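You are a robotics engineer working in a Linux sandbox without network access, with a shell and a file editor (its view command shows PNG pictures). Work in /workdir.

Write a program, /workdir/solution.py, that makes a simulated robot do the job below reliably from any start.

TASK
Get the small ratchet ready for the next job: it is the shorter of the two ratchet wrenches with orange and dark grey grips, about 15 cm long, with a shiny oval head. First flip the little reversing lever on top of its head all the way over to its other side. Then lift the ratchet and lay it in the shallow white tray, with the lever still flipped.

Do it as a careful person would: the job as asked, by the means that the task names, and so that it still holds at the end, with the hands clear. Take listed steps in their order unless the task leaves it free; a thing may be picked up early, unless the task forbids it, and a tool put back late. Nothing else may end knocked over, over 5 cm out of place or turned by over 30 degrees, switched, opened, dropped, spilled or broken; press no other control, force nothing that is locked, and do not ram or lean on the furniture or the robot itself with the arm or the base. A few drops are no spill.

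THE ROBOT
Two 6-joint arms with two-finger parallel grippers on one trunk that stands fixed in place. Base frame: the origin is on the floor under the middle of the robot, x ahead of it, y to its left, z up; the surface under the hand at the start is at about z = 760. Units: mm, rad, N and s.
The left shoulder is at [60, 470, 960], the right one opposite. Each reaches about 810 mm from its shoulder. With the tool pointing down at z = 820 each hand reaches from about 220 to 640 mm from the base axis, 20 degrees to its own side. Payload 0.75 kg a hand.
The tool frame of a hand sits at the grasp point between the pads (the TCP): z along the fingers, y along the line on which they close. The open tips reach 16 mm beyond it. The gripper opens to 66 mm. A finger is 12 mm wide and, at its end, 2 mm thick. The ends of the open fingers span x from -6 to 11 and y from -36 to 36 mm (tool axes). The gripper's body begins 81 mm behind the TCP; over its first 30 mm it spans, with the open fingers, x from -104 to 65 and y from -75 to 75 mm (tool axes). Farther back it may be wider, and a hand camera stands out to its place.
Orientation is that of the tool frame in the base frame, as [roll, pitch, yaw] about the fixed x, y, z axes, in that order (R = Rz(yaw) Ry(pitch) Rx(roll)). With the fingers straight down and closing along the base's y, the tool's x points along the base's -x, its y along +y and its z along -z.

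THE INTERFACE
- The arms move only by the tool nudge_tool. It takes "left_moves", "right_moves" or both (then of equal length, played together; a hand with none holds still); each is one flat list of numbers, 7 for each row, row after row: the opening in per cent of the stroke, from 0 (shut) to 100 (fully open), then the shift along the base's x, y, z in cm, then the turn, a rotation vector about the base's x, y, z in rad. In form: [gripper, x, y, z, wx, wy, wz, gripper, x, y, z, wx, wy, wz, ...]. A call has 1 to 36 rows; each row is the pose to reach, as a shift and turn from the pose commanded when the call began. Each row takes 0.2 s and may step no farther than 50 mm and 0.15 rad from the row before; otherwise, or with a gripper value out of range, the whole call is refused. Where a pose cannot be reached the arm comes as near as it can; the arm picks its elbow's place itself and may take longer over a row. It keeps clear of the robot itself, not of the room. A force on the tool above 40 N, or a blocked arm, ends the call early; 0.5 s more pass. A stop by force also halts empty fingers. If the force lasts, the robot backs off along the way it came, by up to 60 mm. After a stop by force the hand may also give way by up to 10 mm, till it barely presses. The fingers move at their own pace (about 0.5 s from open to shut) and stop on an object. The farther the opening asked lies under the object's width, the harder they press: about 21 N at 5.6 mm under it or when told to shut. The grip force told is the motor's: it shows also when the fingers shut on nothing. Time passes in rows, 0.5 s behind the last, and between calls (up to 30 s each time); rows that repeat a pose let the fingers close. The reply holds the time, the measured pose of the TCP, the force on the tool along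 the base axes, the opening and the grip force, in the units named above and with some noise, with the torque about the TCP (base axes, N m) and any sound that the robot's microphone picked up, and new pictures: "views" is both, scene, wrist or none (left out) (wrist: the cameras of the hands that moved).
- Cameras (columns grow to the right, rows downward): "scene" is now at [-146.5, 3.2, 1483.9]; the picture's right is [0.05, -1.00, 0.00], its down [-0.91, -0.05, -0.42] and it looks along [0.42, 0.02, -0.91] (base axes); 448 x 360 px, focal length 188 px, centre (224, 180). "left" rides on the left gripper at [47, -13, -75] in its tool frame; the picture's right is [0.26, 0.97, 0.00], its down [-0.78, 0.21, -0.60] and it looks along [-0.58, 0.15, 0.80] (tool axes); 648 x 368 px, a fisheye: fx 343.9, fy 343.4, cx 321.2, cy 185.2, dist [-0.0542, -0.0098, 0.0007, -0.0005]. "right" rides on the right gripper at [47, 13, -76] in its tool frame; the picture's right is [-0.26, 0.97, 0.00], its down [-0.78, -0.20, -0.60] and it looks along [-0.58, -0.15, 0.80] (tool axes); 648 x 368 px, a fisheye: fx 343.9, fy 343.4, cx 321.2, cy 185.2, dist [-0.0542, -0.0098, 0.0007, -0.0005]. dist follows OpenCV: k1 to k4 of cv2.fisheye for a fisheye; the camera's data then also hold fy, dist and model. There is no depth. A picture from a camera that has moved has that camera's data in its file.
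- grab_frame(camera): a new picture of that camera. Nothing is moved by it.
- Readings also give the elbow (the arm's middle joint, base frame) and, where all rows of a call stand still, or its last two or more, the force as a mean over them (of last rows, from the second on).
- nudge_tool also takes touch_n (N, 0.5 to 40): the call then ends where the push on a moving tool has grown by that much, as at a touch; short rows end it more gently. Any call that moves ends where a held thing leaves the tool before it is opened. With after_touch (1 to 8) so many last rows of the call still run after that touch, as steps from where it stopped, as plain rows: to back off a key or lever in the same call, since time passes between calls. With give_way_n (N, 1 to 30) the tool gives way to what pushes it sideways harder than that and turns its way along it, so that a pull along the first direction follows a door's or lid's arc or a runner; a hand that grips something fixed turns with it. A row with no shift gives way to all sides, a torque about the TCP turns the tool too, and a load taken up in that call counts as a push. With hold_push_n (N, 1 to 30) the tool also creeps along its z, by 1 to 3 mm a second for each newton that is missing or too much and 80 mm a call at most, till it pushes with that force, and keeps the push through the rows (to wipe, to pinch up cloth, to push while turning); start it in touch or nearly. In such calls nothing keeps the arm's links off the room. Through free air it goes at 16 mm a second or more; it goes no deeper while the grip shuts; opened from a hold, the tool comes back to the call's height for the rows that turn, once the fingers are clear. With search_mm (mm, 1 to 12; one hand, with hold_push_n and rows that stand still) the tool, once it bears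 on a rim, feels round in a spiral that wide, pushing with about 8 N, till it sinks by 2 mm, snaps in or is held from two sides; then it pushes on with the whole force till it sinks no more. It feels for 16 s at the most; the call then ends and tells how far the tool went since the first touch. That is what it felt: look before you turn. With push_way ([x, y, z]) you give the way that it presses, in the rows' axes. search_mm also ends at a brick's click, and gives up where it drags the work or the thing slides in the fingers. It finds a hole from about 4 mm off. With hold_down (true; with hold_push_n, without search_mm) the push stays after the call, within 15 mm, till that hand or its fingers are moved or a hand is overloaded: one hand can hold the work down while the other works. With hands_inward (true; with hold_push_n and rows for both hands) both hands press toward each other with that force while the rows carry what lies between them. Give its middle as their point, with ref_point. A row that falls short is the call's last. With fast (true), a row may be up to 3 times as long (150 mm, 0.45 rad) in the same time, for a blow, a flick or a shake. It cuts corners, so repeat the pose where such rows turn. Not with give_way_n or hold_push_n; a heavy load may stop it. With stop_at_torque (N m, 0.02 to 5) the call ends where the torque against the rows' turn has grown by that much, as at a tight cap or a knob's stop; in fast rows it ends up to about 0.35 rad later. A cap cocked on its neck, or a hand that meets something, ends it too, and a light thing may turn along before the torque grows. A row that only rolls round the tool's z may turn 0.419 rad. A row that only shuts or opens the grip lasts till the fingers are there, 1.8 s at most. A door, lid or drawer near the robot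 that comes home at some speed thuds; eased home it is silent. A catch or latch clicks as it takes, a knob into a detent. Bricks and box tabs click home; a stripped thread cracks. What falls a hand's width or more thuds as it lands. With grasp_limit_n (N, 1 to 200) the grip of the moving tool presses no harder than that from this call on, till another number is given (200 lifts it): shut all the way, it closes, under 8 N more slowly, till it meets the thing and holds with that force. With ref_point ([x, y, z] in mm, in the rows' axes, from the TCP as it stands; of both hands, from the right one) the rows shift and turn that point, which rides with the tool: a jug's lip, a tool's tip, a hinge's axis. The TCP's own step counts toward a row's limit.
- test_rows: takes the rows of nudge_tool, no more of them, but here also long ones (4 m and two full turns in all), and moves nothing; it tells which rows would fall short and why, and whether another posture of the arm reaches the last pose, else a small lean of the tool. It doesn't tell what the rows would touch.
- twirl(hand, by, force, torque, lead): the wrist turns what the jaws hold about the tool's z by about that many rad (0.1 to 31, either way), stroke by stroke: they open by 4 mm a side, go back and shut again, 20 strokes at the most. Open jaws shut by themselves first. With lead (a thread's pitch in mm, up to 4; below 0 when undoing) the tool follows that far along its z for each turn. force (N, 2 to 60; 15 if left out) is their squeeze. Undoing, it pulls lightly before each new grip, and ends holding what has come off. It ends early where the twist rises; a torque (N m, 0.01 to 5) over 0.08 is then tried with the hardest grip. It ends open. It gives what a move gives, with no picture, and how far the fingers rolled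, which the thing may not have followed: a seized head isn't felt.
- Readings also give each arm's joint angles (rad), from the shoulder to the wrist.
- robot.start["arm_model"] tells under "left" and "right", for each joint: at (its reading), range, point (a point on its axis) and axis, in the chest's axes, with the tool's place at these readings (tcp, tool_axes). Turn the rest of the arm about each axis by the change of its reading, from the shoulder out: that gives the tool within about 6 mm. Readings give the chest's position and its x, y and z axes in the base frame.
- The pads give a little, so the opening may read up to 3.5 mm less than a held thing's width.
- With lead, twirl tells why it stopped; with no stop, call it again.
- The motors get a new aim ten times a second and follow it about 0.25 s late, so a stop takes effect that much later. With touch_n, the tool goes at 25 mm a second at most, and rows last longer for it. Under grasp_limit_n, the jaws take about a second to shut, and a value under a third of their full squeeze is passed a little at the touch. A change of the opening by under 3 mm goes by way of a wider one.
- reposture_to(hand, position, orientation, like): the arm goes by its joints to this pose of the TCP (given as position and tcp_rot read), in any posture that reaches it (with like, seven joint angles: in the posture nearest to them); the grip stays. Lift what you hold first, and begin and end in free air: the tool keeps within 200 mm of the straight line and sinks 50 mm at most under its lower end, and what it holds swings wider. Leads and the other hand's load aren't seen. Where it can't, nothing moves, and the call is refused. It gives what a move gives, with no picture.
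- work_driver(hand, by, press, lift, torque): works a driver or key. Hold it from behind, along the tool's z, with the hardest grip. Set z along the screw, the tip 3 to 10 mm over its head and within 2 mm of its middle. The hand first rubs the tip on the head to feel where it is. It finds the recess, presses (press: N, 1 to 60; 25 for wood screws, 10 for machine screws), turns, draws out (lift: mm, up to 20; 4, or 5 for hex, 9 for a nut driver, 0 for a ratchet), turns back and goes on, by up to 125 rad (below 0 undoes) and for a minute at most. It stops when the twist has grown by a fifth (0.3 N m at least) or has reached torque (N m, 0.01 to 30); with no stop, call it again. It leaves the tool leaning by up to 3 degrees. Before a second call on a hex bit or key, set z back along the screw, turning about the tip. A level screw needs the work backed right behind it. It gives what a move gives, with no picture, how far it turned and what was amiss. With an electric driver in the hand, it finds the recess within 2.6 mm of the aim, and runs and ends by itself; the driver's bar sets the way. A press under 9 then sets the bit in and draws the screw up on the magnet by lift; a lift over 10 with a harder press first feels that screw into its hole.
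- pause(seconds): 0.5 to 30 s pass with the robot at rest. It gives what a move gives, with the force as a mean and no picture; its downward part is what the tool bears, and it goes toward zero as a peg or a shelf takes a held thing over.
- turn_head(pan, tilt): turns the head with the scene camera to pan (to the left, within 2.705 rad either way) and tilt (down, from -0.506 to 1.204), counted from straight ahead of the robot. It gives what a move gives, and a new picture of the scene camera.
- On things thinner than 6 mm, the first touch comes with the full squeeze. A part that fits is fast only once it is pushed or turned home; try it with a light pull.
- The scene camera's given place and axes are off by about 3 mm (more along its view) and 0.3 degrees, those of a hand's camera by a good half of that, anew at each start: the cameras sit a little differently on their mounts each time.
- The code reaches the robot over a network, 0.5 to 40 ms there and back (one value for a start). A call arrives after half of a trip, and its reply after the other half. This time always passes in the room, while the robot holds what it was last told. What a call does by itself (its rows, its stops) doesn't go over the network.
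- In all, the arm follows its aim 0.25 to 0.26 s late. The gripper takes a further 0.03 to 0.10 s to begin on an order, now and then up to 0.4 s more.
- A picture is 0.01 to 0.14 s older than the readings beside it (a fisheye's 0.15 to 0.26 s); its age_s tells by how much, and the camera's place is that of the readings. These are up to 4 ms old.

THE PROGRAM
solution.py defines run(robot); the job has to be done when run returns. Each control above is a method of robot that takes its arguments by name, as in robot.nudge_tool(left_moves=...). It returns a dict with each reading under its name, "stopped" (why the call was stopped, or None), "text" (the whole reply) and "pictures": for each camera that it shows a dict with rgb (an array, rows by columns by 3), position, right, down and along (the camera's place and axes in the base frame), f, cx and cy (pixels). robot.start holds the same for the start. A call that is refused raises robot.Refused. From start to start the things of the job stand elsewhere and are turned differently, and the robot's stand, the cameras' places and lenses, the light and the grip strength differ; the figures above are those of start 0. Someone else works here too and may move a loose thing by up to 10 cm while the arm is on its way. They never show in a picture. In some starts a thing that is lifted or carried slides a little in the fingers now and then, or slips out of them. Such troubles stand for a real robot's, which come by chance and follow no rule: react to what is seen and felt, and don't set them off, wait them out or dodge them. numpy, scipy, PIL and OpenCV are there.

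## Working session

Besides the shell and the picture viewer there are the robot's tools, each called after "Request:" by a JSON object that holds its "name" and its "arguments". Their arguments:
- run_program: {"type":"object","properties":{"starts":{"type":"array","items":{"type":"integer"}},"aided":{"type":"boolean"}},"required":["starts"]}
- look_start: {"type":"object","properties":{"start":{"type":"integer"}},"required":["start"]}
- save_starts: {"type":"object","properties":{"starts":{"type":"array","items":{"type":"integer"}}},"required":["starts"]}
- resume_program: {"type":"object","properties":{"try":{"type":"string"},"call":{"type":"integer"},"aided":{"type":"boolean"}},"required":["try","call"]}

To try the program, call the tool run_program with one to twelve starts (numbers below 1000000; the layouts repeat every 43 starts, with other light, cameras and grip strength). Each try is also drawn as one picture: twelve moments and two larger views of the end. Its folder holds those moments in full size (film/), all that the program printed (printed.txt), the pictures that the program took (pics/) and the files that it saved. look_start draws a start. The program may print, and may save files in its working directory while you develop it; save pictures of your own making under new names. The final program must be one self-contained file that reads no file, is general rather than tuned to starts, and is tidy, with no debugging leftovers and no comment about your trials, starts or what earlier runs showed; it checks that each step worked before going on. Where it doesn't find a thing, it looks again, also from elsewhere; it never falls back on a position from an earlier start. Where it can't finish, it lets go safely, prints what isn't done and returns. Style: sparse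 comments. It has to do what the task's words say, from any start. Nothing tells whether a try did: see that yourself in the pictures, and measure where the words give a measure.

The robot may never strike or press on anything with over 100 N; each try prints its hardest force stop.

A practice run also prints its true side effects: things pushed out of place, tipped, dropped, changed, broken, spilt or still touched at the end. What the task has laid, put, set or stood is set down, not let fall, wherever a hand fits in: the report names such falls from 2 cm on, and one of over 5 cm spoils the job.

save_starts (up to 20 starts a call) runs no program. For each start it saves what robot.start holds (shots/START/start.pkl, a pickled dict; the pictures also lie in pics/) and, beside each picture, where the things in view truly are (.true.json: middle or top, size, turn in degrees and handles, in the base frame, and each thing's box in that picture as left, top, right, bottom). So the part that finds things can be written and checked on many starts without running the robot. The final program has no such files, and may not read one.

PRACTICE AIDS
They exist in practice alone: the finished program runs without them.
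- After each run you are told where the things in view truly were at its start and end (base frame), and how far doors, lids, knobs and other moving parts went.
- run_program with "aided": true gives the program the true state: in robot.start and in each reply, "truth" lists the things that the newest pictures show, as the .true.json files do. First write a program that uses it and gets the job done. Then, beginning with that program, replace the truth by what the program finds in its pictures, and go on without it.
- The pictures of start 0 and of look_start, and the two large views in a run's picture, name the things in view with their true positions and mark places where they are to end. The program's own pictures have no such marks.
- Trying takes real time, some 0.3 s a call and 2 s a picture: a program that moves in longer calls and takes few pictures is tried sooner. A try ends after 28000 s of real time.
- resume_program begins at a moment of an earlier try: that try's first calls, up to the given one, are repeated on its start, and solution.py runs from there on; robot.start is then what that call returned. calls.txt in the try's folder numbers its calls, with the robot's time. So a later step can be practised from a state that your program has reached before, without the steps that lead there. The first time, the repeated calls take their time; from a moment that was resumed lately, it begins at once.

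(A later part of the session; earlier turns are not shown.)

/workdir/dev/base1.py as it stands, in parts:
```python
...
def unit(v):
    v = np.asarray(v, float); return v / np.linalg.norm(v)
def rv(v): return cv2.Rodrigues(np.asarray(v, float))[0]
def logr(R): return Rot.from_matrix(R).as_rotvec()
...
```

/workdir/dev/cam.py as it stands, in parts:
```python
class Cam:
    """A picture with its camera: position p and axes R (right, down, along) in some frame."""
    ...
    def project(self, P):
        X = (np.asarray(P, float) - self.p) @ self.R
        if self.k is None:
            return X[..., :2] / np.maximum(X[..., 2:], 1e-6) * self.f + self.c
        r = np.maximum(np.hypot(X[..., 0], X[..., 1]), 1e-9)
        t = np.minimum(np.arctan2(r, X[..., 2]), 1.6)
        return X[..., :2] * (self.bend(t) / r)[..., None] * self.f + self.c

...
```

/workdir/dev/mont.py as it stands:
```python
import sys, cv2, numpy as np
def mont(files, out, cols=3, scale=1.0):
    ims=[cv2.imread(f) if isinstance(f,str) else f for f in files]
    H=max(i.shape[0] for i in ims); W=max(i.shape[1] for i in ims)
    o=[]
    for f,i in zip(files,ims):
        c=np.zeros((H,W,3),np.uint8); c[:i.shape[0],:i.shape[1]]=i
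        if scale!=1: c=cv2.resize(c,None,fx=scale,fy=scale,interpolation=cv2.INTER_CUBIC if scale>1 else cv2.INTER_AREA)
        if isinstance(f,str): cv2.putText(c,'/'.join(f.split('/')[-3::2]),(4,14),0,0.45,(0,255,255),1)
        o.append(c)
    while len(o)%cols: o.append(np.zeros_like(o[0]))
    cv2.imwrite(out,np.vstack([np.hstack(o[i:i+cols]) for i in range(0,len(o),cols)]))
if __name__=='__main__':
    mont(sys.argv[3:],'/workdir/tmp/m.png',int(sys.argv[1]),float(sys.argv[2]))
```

View /workdir/tmp/m.png

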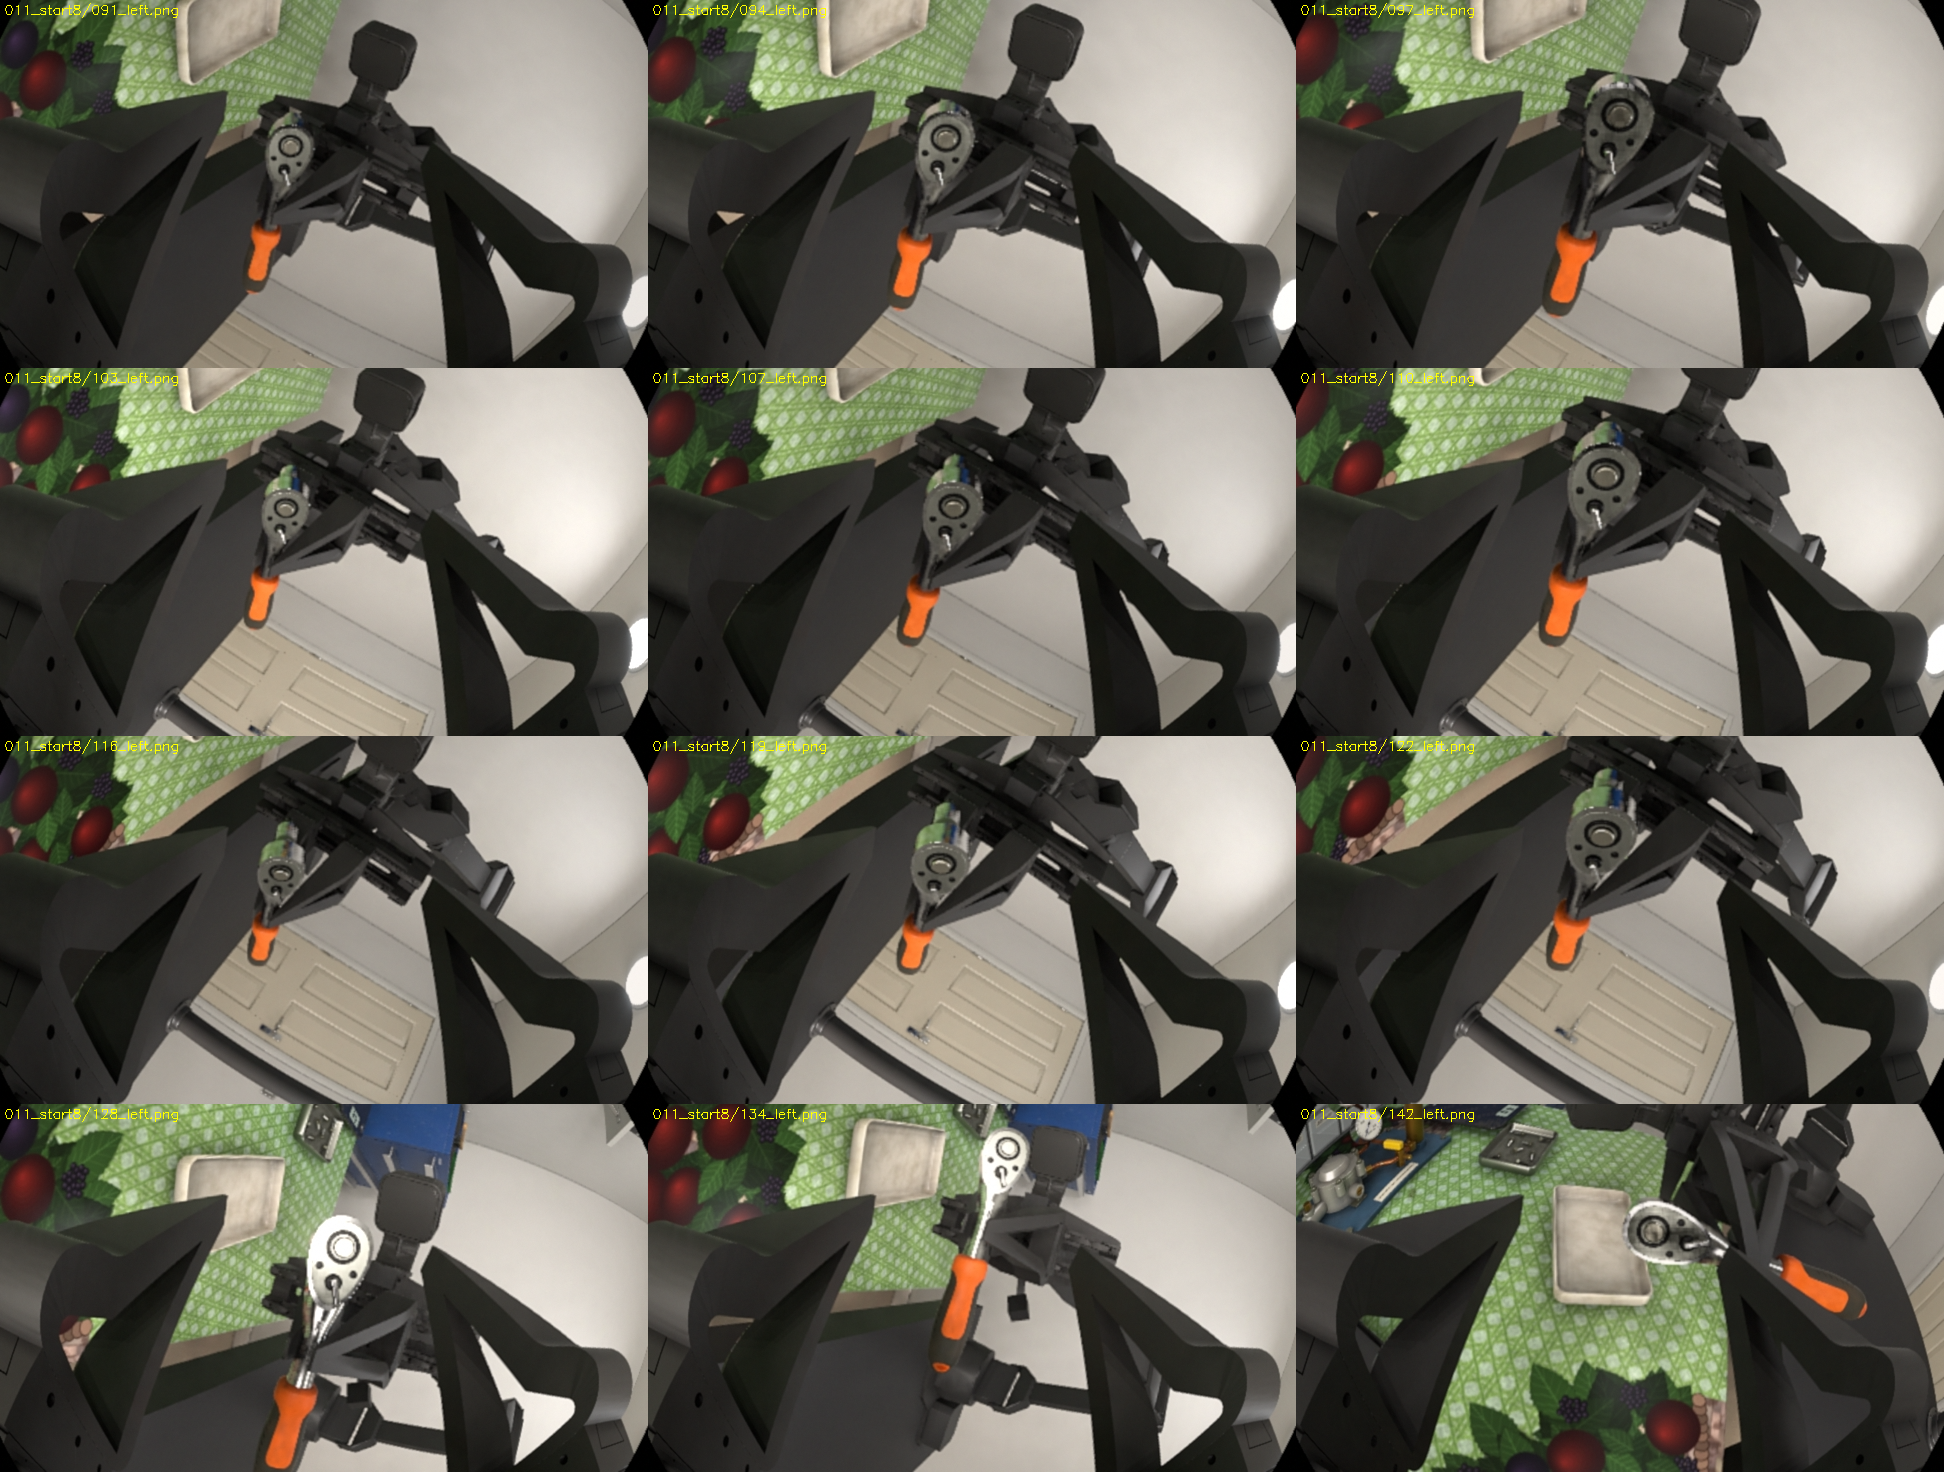

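```bash
cd /workdir; python3 -c "
import cv2,sys
sys.path.insert(0,'dev')
from mont import mont
L=[]
for n,(x,y) in {'097':(322,125),'110':(308,120),'122':(303,105),'128':(338,160),'142':(370,130),'094':(296,145)}.items():
    im=cv2.imread(f'runs/011_start8/pics/{n}_left.png')
    c=im[y-60:y+60,x-53:x+53]
    c=(255*(c/255.)**0.7).astype('uint8')
    L.append(cv2.resize(c,None,fx=6,fy=6,interpolation=cv2.INTER_CUBIC))
mont(L,'tmp/m.png',3)
"; python3 -c "
import sys,glob
sys.path.insert(0,'dev')
from mont import mont
mont(sorted(glob.glob('runs/011_start8/pics/*left.png'))[-5:],'tmp/m2.png',3)"
```

```text
(no output)
```

View /workdir/tmp/m.png

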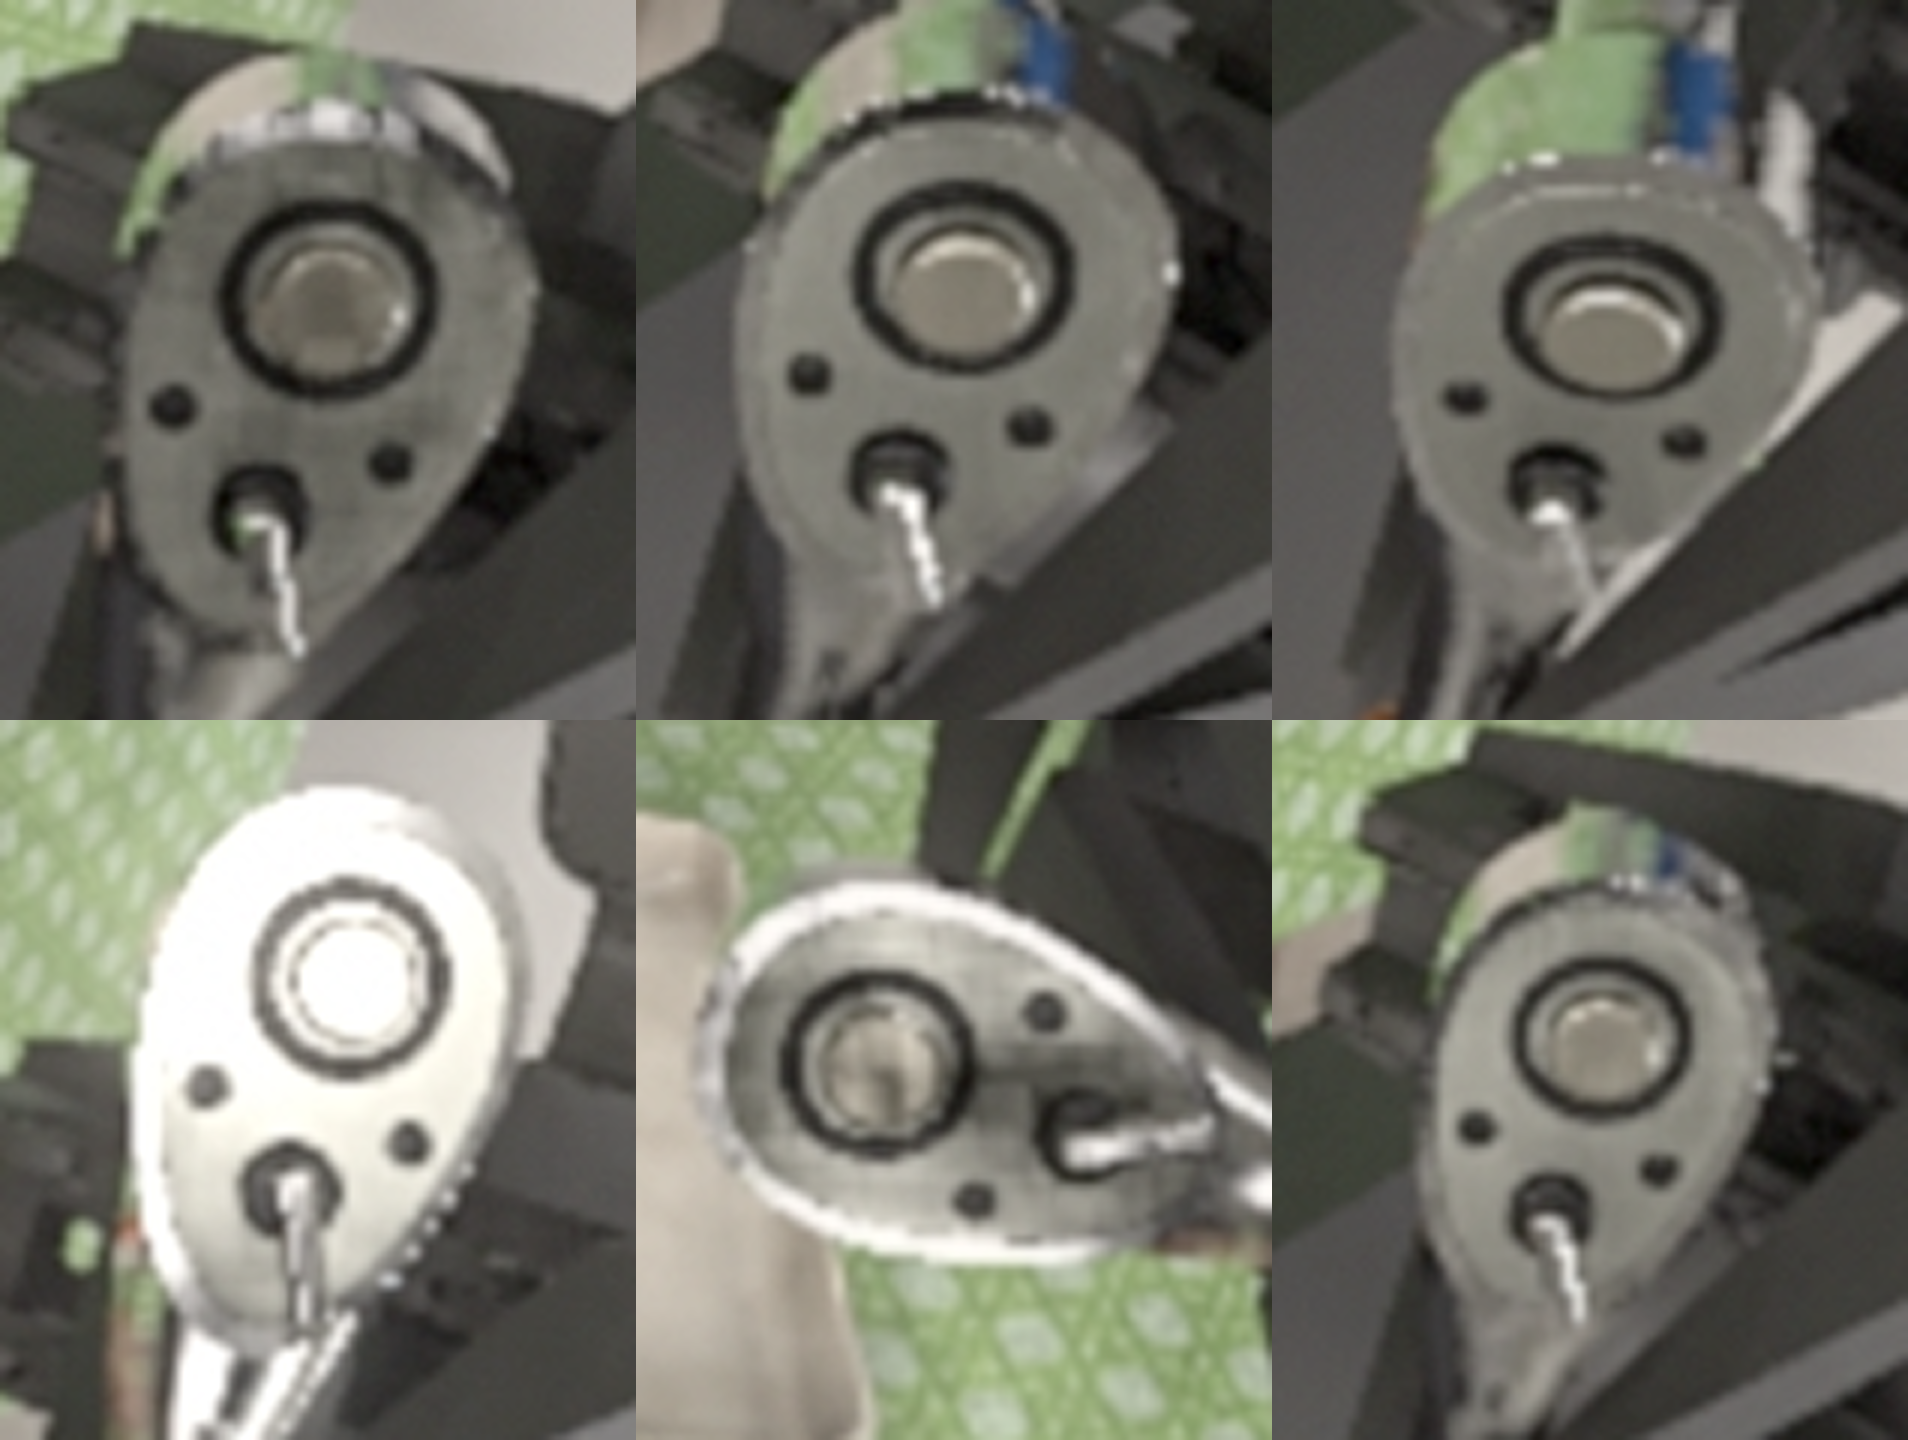

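View /workdir/tmp/m2.png

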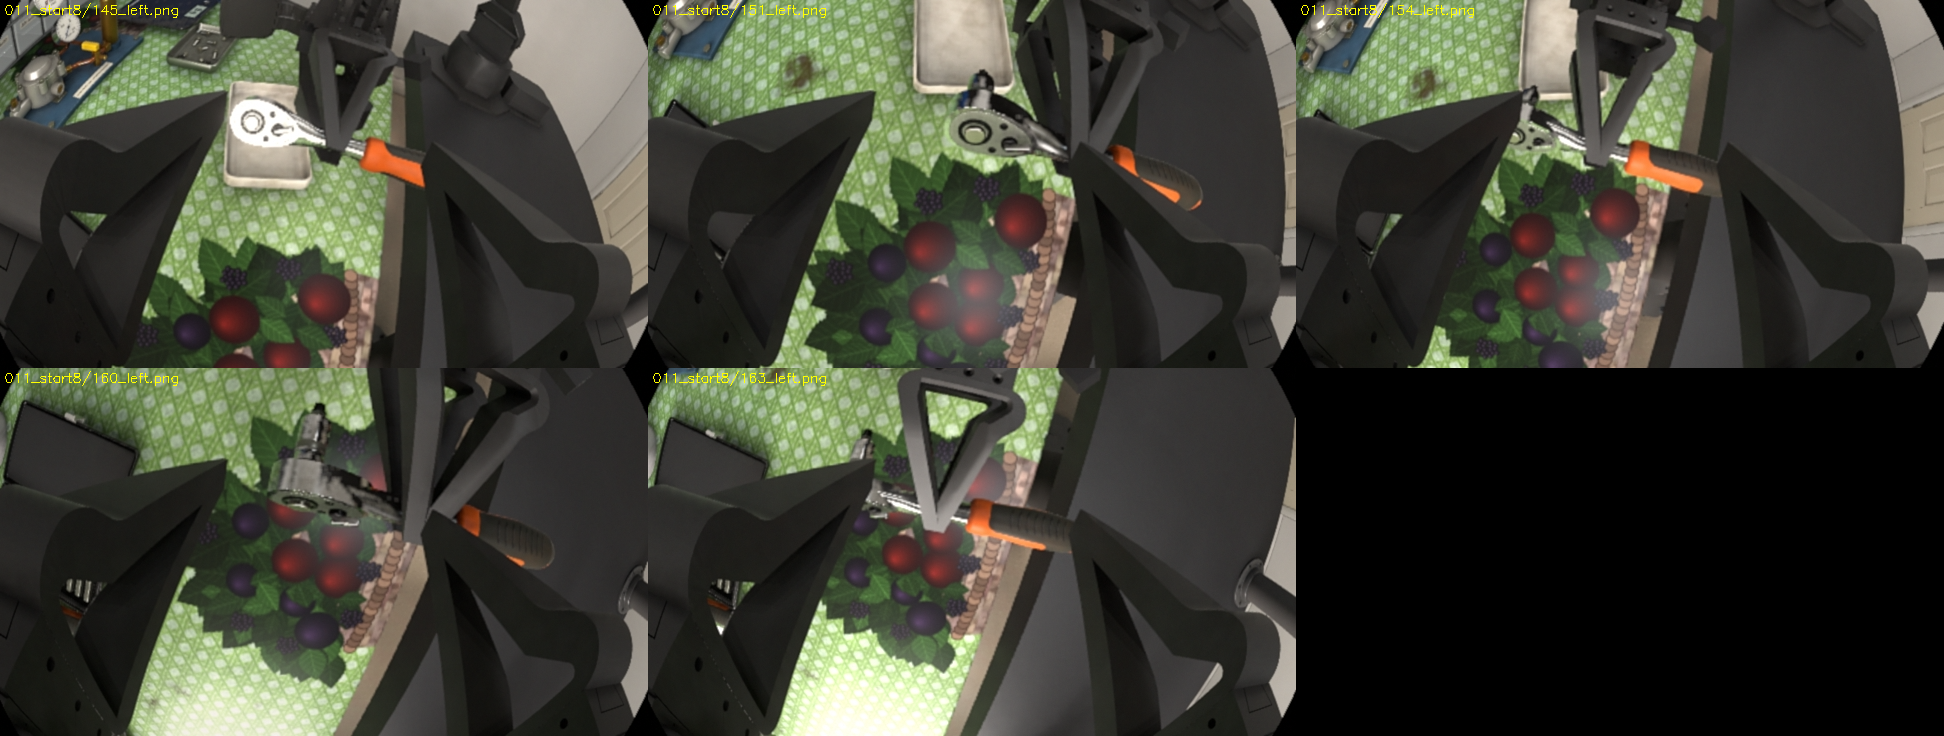

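```bash
cd /workdir/dev && cat > data.py <<'EOF'
import copy, glob, os
exec(open('/workdir/dev/base1.py').read()); exec(open('/workdir/dev/cam.py').read())
from mont import mont
from scipy.optimize import least_squares
from scipy import ndimage as ndi
def true_pose(truth):
    T = {t['name']: t for t in truth}
    r, d = T.get('small ratchet'), T.get('small ratchet drive')
    if r is None or d is None: return None
    Z = unit(d['axis']); X = np.array(r['centre']) - d['pivot']; X = unit(X - X @ Z * Z)
    return np.array(d['pivot'], float), np.column_stack([X, np.cross(Z, X), Z])
def looks(run):
    L = pickle.load(open(f'/workdir/runs/{run}/log.pkl', 'rb')); out = []; last = None
    for l in L:
        tp = true_pose(l.get('truth', []))
        if tp is not None: last = tp
        if l['kind'] == 'look' and 'pictures' in l:
            for h, pic in l['pictures'].items():
                if h != 'scene': out.append(dict(cam=Cam(pic), hand=h, pose=last, state=l['state'], truth=l.get('truth'), run=run))
    return out
EOF
cat > t1.py <<'EOF'
exec(open('data.py').read())
acc={}
for run in ('009_start1','010_start8','011_start8','006_start1'):
    for l in pickle.load(open(f'../runs/{run}/log.pkl','rb')):
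        tp=true_pose(l.get('truth',[]))
        if tp is None: continue
        for t in l['truth']:
            if 'small rat' in t['name'] or 'star bit s' in t['name']:
                for k in ('centre','pivot'):
                    if k in t: acc.setdefault((t['name'],k),set()).add(tuple((np.array(t[k])-tp[0])@tp[1]))
for s in range(43):
    T=json.load(open(f'../shots/{s}/pics/000_scene.true.json'))['things']
    tp=true_pose(T)
    if tp is None: continue
    for t in T:
        if 'small rat' in t['name'] or 'star bit s' in t['name']:
            for k in ('centre','pivot'):
                if k in t: acc.setdefault((t['name'],k),set()).add(tuple((np.array(t[k])-tp[0])@tp[1]))
    acc.setdefault('R',set()).add((tp[1][2,0],tp[1][2,1],tp[1][2,2]))
for k,v in acc.items(): v=np.array(list(v)); print(k,len(v),v.mean(0),v.std(0))
print([l.keys() for l in pickle.load(open(f'../runs/011_start8/log.pkl','rb')) if l['kind']=='look'][0])
EOF
python3 t1.py
```

```text
('small ratchet', 'centre') 49 [59.22  0.   -5.65] [0.37 0.   0.39]
('small ratchet drive', 'centre') 50 [-0.02 -0.03  3.35] [0.45 0.42 0.31]
('small ratchet drive', 'pivot') 1 [0. 0. 0.] [0. 0. 0.]
('star bit socket', 'centre') 53 [-0.07  0.09 16.93] [0.42 0.38 0.31]
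('small ratchet reverse lever', 'centre') 8 [ 15.92  -0.5  -14.15] [0.38 0.37 0.34]
('small ratchet reverse lever', 'pivot') 8 [ 14.4    0.3  -11.38] [0.43 0.14 0.38]
('small ratchet release button', 'centre') 6 [ -0.04   0.07 -13.09] [0.05 0.34 0.41]
R 28 [-0.   -0.46  0.89] [0. 0. 0.]
dict_keys(['stopped', 'text', 'taken', 'truth', 'pictures', 'kind', 'state'])
```

```bash
cd /workdir/dev && cat > plate0.py <<'EOF'
exec(open('data.py').read())
PZ=-5.65
def sample(img,uv):
    return ndi.map_coordinates(img,[uv[...,1],uv[...,0]],order=1,mode='nearest')
def moved(pose,d,about=np.array([9,0,PZ])):
    p,R=pose; R2=R@rv(d[3:]); return p+R@(about+d[:3])-R2@about, R2
gx,gy=np.meshgrid(np.arange(-8.5,18,.3),np.arange(-9,9.01,.3)); gx=gx.ravel();gy=gy.ravel()
def template(s,blur=.35):
    rm,rw,hx,hy,hr,px,pr=s
    r=np.hypot(gx,gy); sg=lambda d:1/(1+np.exp(np.clip(d/blur*1.7,-30,30)))
    return sg(np.abs(r-rm)-rw/2)+sg(np.hypot(gx-hx,np.abs(gy)-hy)-hr)+sg(np.hypot(gx-px,gy)-pr)
r=np.hypot(gx,gy)
keep=((r>4.2)&(r<8))|(np.hypot(gx-9.2,np.abs(gy)-6.5)<2.5)|((np.hypot(gx-14.3,gy)<4.5)&(np.hypot(gx-14.3,gy)>2.0)&(gx<14.0))
gx,gy=gx[keep],gy[keep]
P=np.column_stack([gx,gy,np.full(len(gx),PZ)])
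S0=np.array([5.4,1.2,9.2,6.5,1.2,14.3,2.8])
B=np.column_stack([np.ones(len(gx)),gx/10,gy/10,(gx/10)**2,gx*gy/100,(gy/10)**2])
def resid(g,cam,pose,t):
    v=sample(g,cam.project(pose[0]+P@pose[1].T))
    A=np.column_stack([B,t]); c=np.linalg.lstsq(A,v,rcond=None)[0]
    return (v-A@c)/max(-c[-1],0.05)
def find(cam,pose):
    g=np.log(cv2.cvtColor(cam.rgb,cv2.COLOR_RGB2GRAY).astype('f4')+15)
    uv=cam.project(pose[0]+P@pose[1].T); t=template(S0,.5); t=t-t.mean(); t/=np.linalg.norm(t)
    gb=cv2.GaussianBlur(g,(0,0),1); best=(-1,)
    m=uv.mean(0)
    for sc in (.9,.95,1,1.05,1.1):
      u=np.round((uv-m)*sc+m).astype(int)
      for dy in range(-45,46):
        dx=np.arange(-45,46)[:,None]
        v=gb[np.clip(u[:,1]+dy,0,367),np.clip(u[:,0]+dx,0,647)]
        v=v-v.mean(1,keepdims=True); n=-(v@t)/(np.linalg.norm(v,axis=1)+1)
        i=n.argmax()
        if n[i]>best[0]: best=(n[i],dx[i,0],dy,sc)
    c=pose[0]+pose[1]@P.mean(0); d=np.linalg.norm(c-cam.p)/best[3]
    c2=cam.p+cam.ray(cam.project(c)+best[1:3])*d
    pose=(pose[0]+c2-c,pose[1]); t=template(S0)
    f=lambda d:np.r_[resid(g,cam,moved(pose,d),t),d[3:]/0.05]
    o=least_squares(f,np.zeros(6),x_scale=[1,1,1,.05,.05,.05],diff_step=None,jac='3-point',loss='soft_l1',f_scale=.3)
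    return moved(pose,o.x),best[0],g,np.sqrt(np.mean(o.fun**2))
if __name__=='__main__':
    D=[]
    for run in ('009_start1','011_start8'):
        for l in looks(run):
            if l['hand']==('left' if run[:3]=='009' else 'right'): continue
            p,R=l['pose']; pose=(p+R@[0,0,-5.65],R); l['prior']=pose
            view=unit(l['cam'].p-p)@-R[:,2]
            l['view']=view
            if view>.45:
                l['fit'],n,l['g'],rms=find(l['cam'],pose); l['ok']=n>.55
                print(run,'%.2f %.2f %.2f'%(view,n,rms),R.T@(l['fit'][0]-pose[0]),np.degrees(logr(R.T@l['fit'][1])))
            D.append(l)
    pickle.dump(D,open('../tmp/D.pkl','wb'))
EOF
python3 plate0.py
```

```text
009_start1 0.48 0.28 0.56 [14.03  7.63 -4.74] [9.55 1.81 2.12]
009_start1 0.59 0.49 0.34 [12.73  8.32 -6.53] [ 5.18 -0.12  1.19]
009_start1 0.97 0.70 0.28 [ 9.05 -0.89 -8.45] [-0.19  9.94  0.23]
009_start1 0.67 0.55 0.29 [ 4.14  4.79 -0.63] [ 6.5   0.52 -0.47]
009_start1 0.92 0.60 0.36 [ 0.01 -2.44 -5.61] [ 27.14 -20.68  -4.43]
011_start8 0.93 0.81 0.11 [20.52  7.05 -5.73] [-0.53 -0.13  1.9 ]
011_start8 0.95 0.60 0.10 [20.63  5.16 -2.9 ] [-0.83 -1.75  2.22]
011_start8 0.97 0.21 0.93 [10.09 -0.81 -6.14] [ -1.55 -10.95  -2.26]
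011_start8 0.83 0.74 0.16 [17.72 10.37 -6.39] [-2.4   0.27  1.93]
011_start8 0.85 0.79 0.16 [19.1   8.29 -3.18] [-1.36  0.31  1.91]
011_start8 0.92 0.26 0.81 [5.53 3.65 1.  ] [-12.46  29.79   9.08]
011_start8 0.69 0.63 0.24 [13.12 11.15 -6.64] [-2.86  0.67  2.06]
011_start8 0.74 0.66 0.23 [16.6  9.4 -4.5] [-2.44  0.88  1.91]
011_start8 0.81 0.67 0.21 [17.5   7.95 -3.06] [-2.34  0.25  2.06]
011_start8 0.99 0.27 0.91 [-21.32  -9.56   4.24] [-37.65 -17.02  -5.91]
011_start8 0.94 0.74 0.19 [ 21.09 -13.9   -4.3 ] [2.61 7.94 4.38]
011_start8 0.97 0.27 1.03 [  5.55 -20.82 -15.06] [  6.27 -24.26   2.11]
011_start8 0.92 0.19 0.99 [ -3.91 -15.39  16.82] [11.09 12.12  2.81]
011_start8 0.75 0.66 0.19 [17.94  7.39 -1.19] [-8.58  0.25  3.68]
011_start8 0.67 0.25 0.38 [13.41 25.34 10.2 ] [-13.56  -1.6    2.97]
```

```bash
cd /workdir/dev && cat > t1.py <<'EOF'
exec(open('plate0.py').read().split("if __name__")[0])
D=pickle.load(open('../tmp/D.pkl','rb'))
L=[]
for l in [l for l in D if 'fit' in l][2:14]:
    im=l['cam'].rgb[:,:,::-1].copy()
    for pose,col in ((l['prior'],(0,0,255)),(l['fit'],(0,255,255))):
        a=np.linspace(0,6.28,20)
        Q=np.r_[np.column_stack([5.4*np.cos(a),5.4*np.sin(a),0*a+PZ]),[[9.2,6.5,PZ],[9.2,-6.5,PZ],[14.3,0,PZ]],[[x,0,0] for x in range(30,132,10)]]
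        for u in l['cam'].project(pose[0]+Q@pose[1].T): cv2.circle(im,tuple(u.round().astype(int)),1,col,-1)
    L.append(im[:,150:500])
mont(L,'../tmp/m.png',4,1.3)
EOF
python3 t1.py
```

```text
(no output)
```

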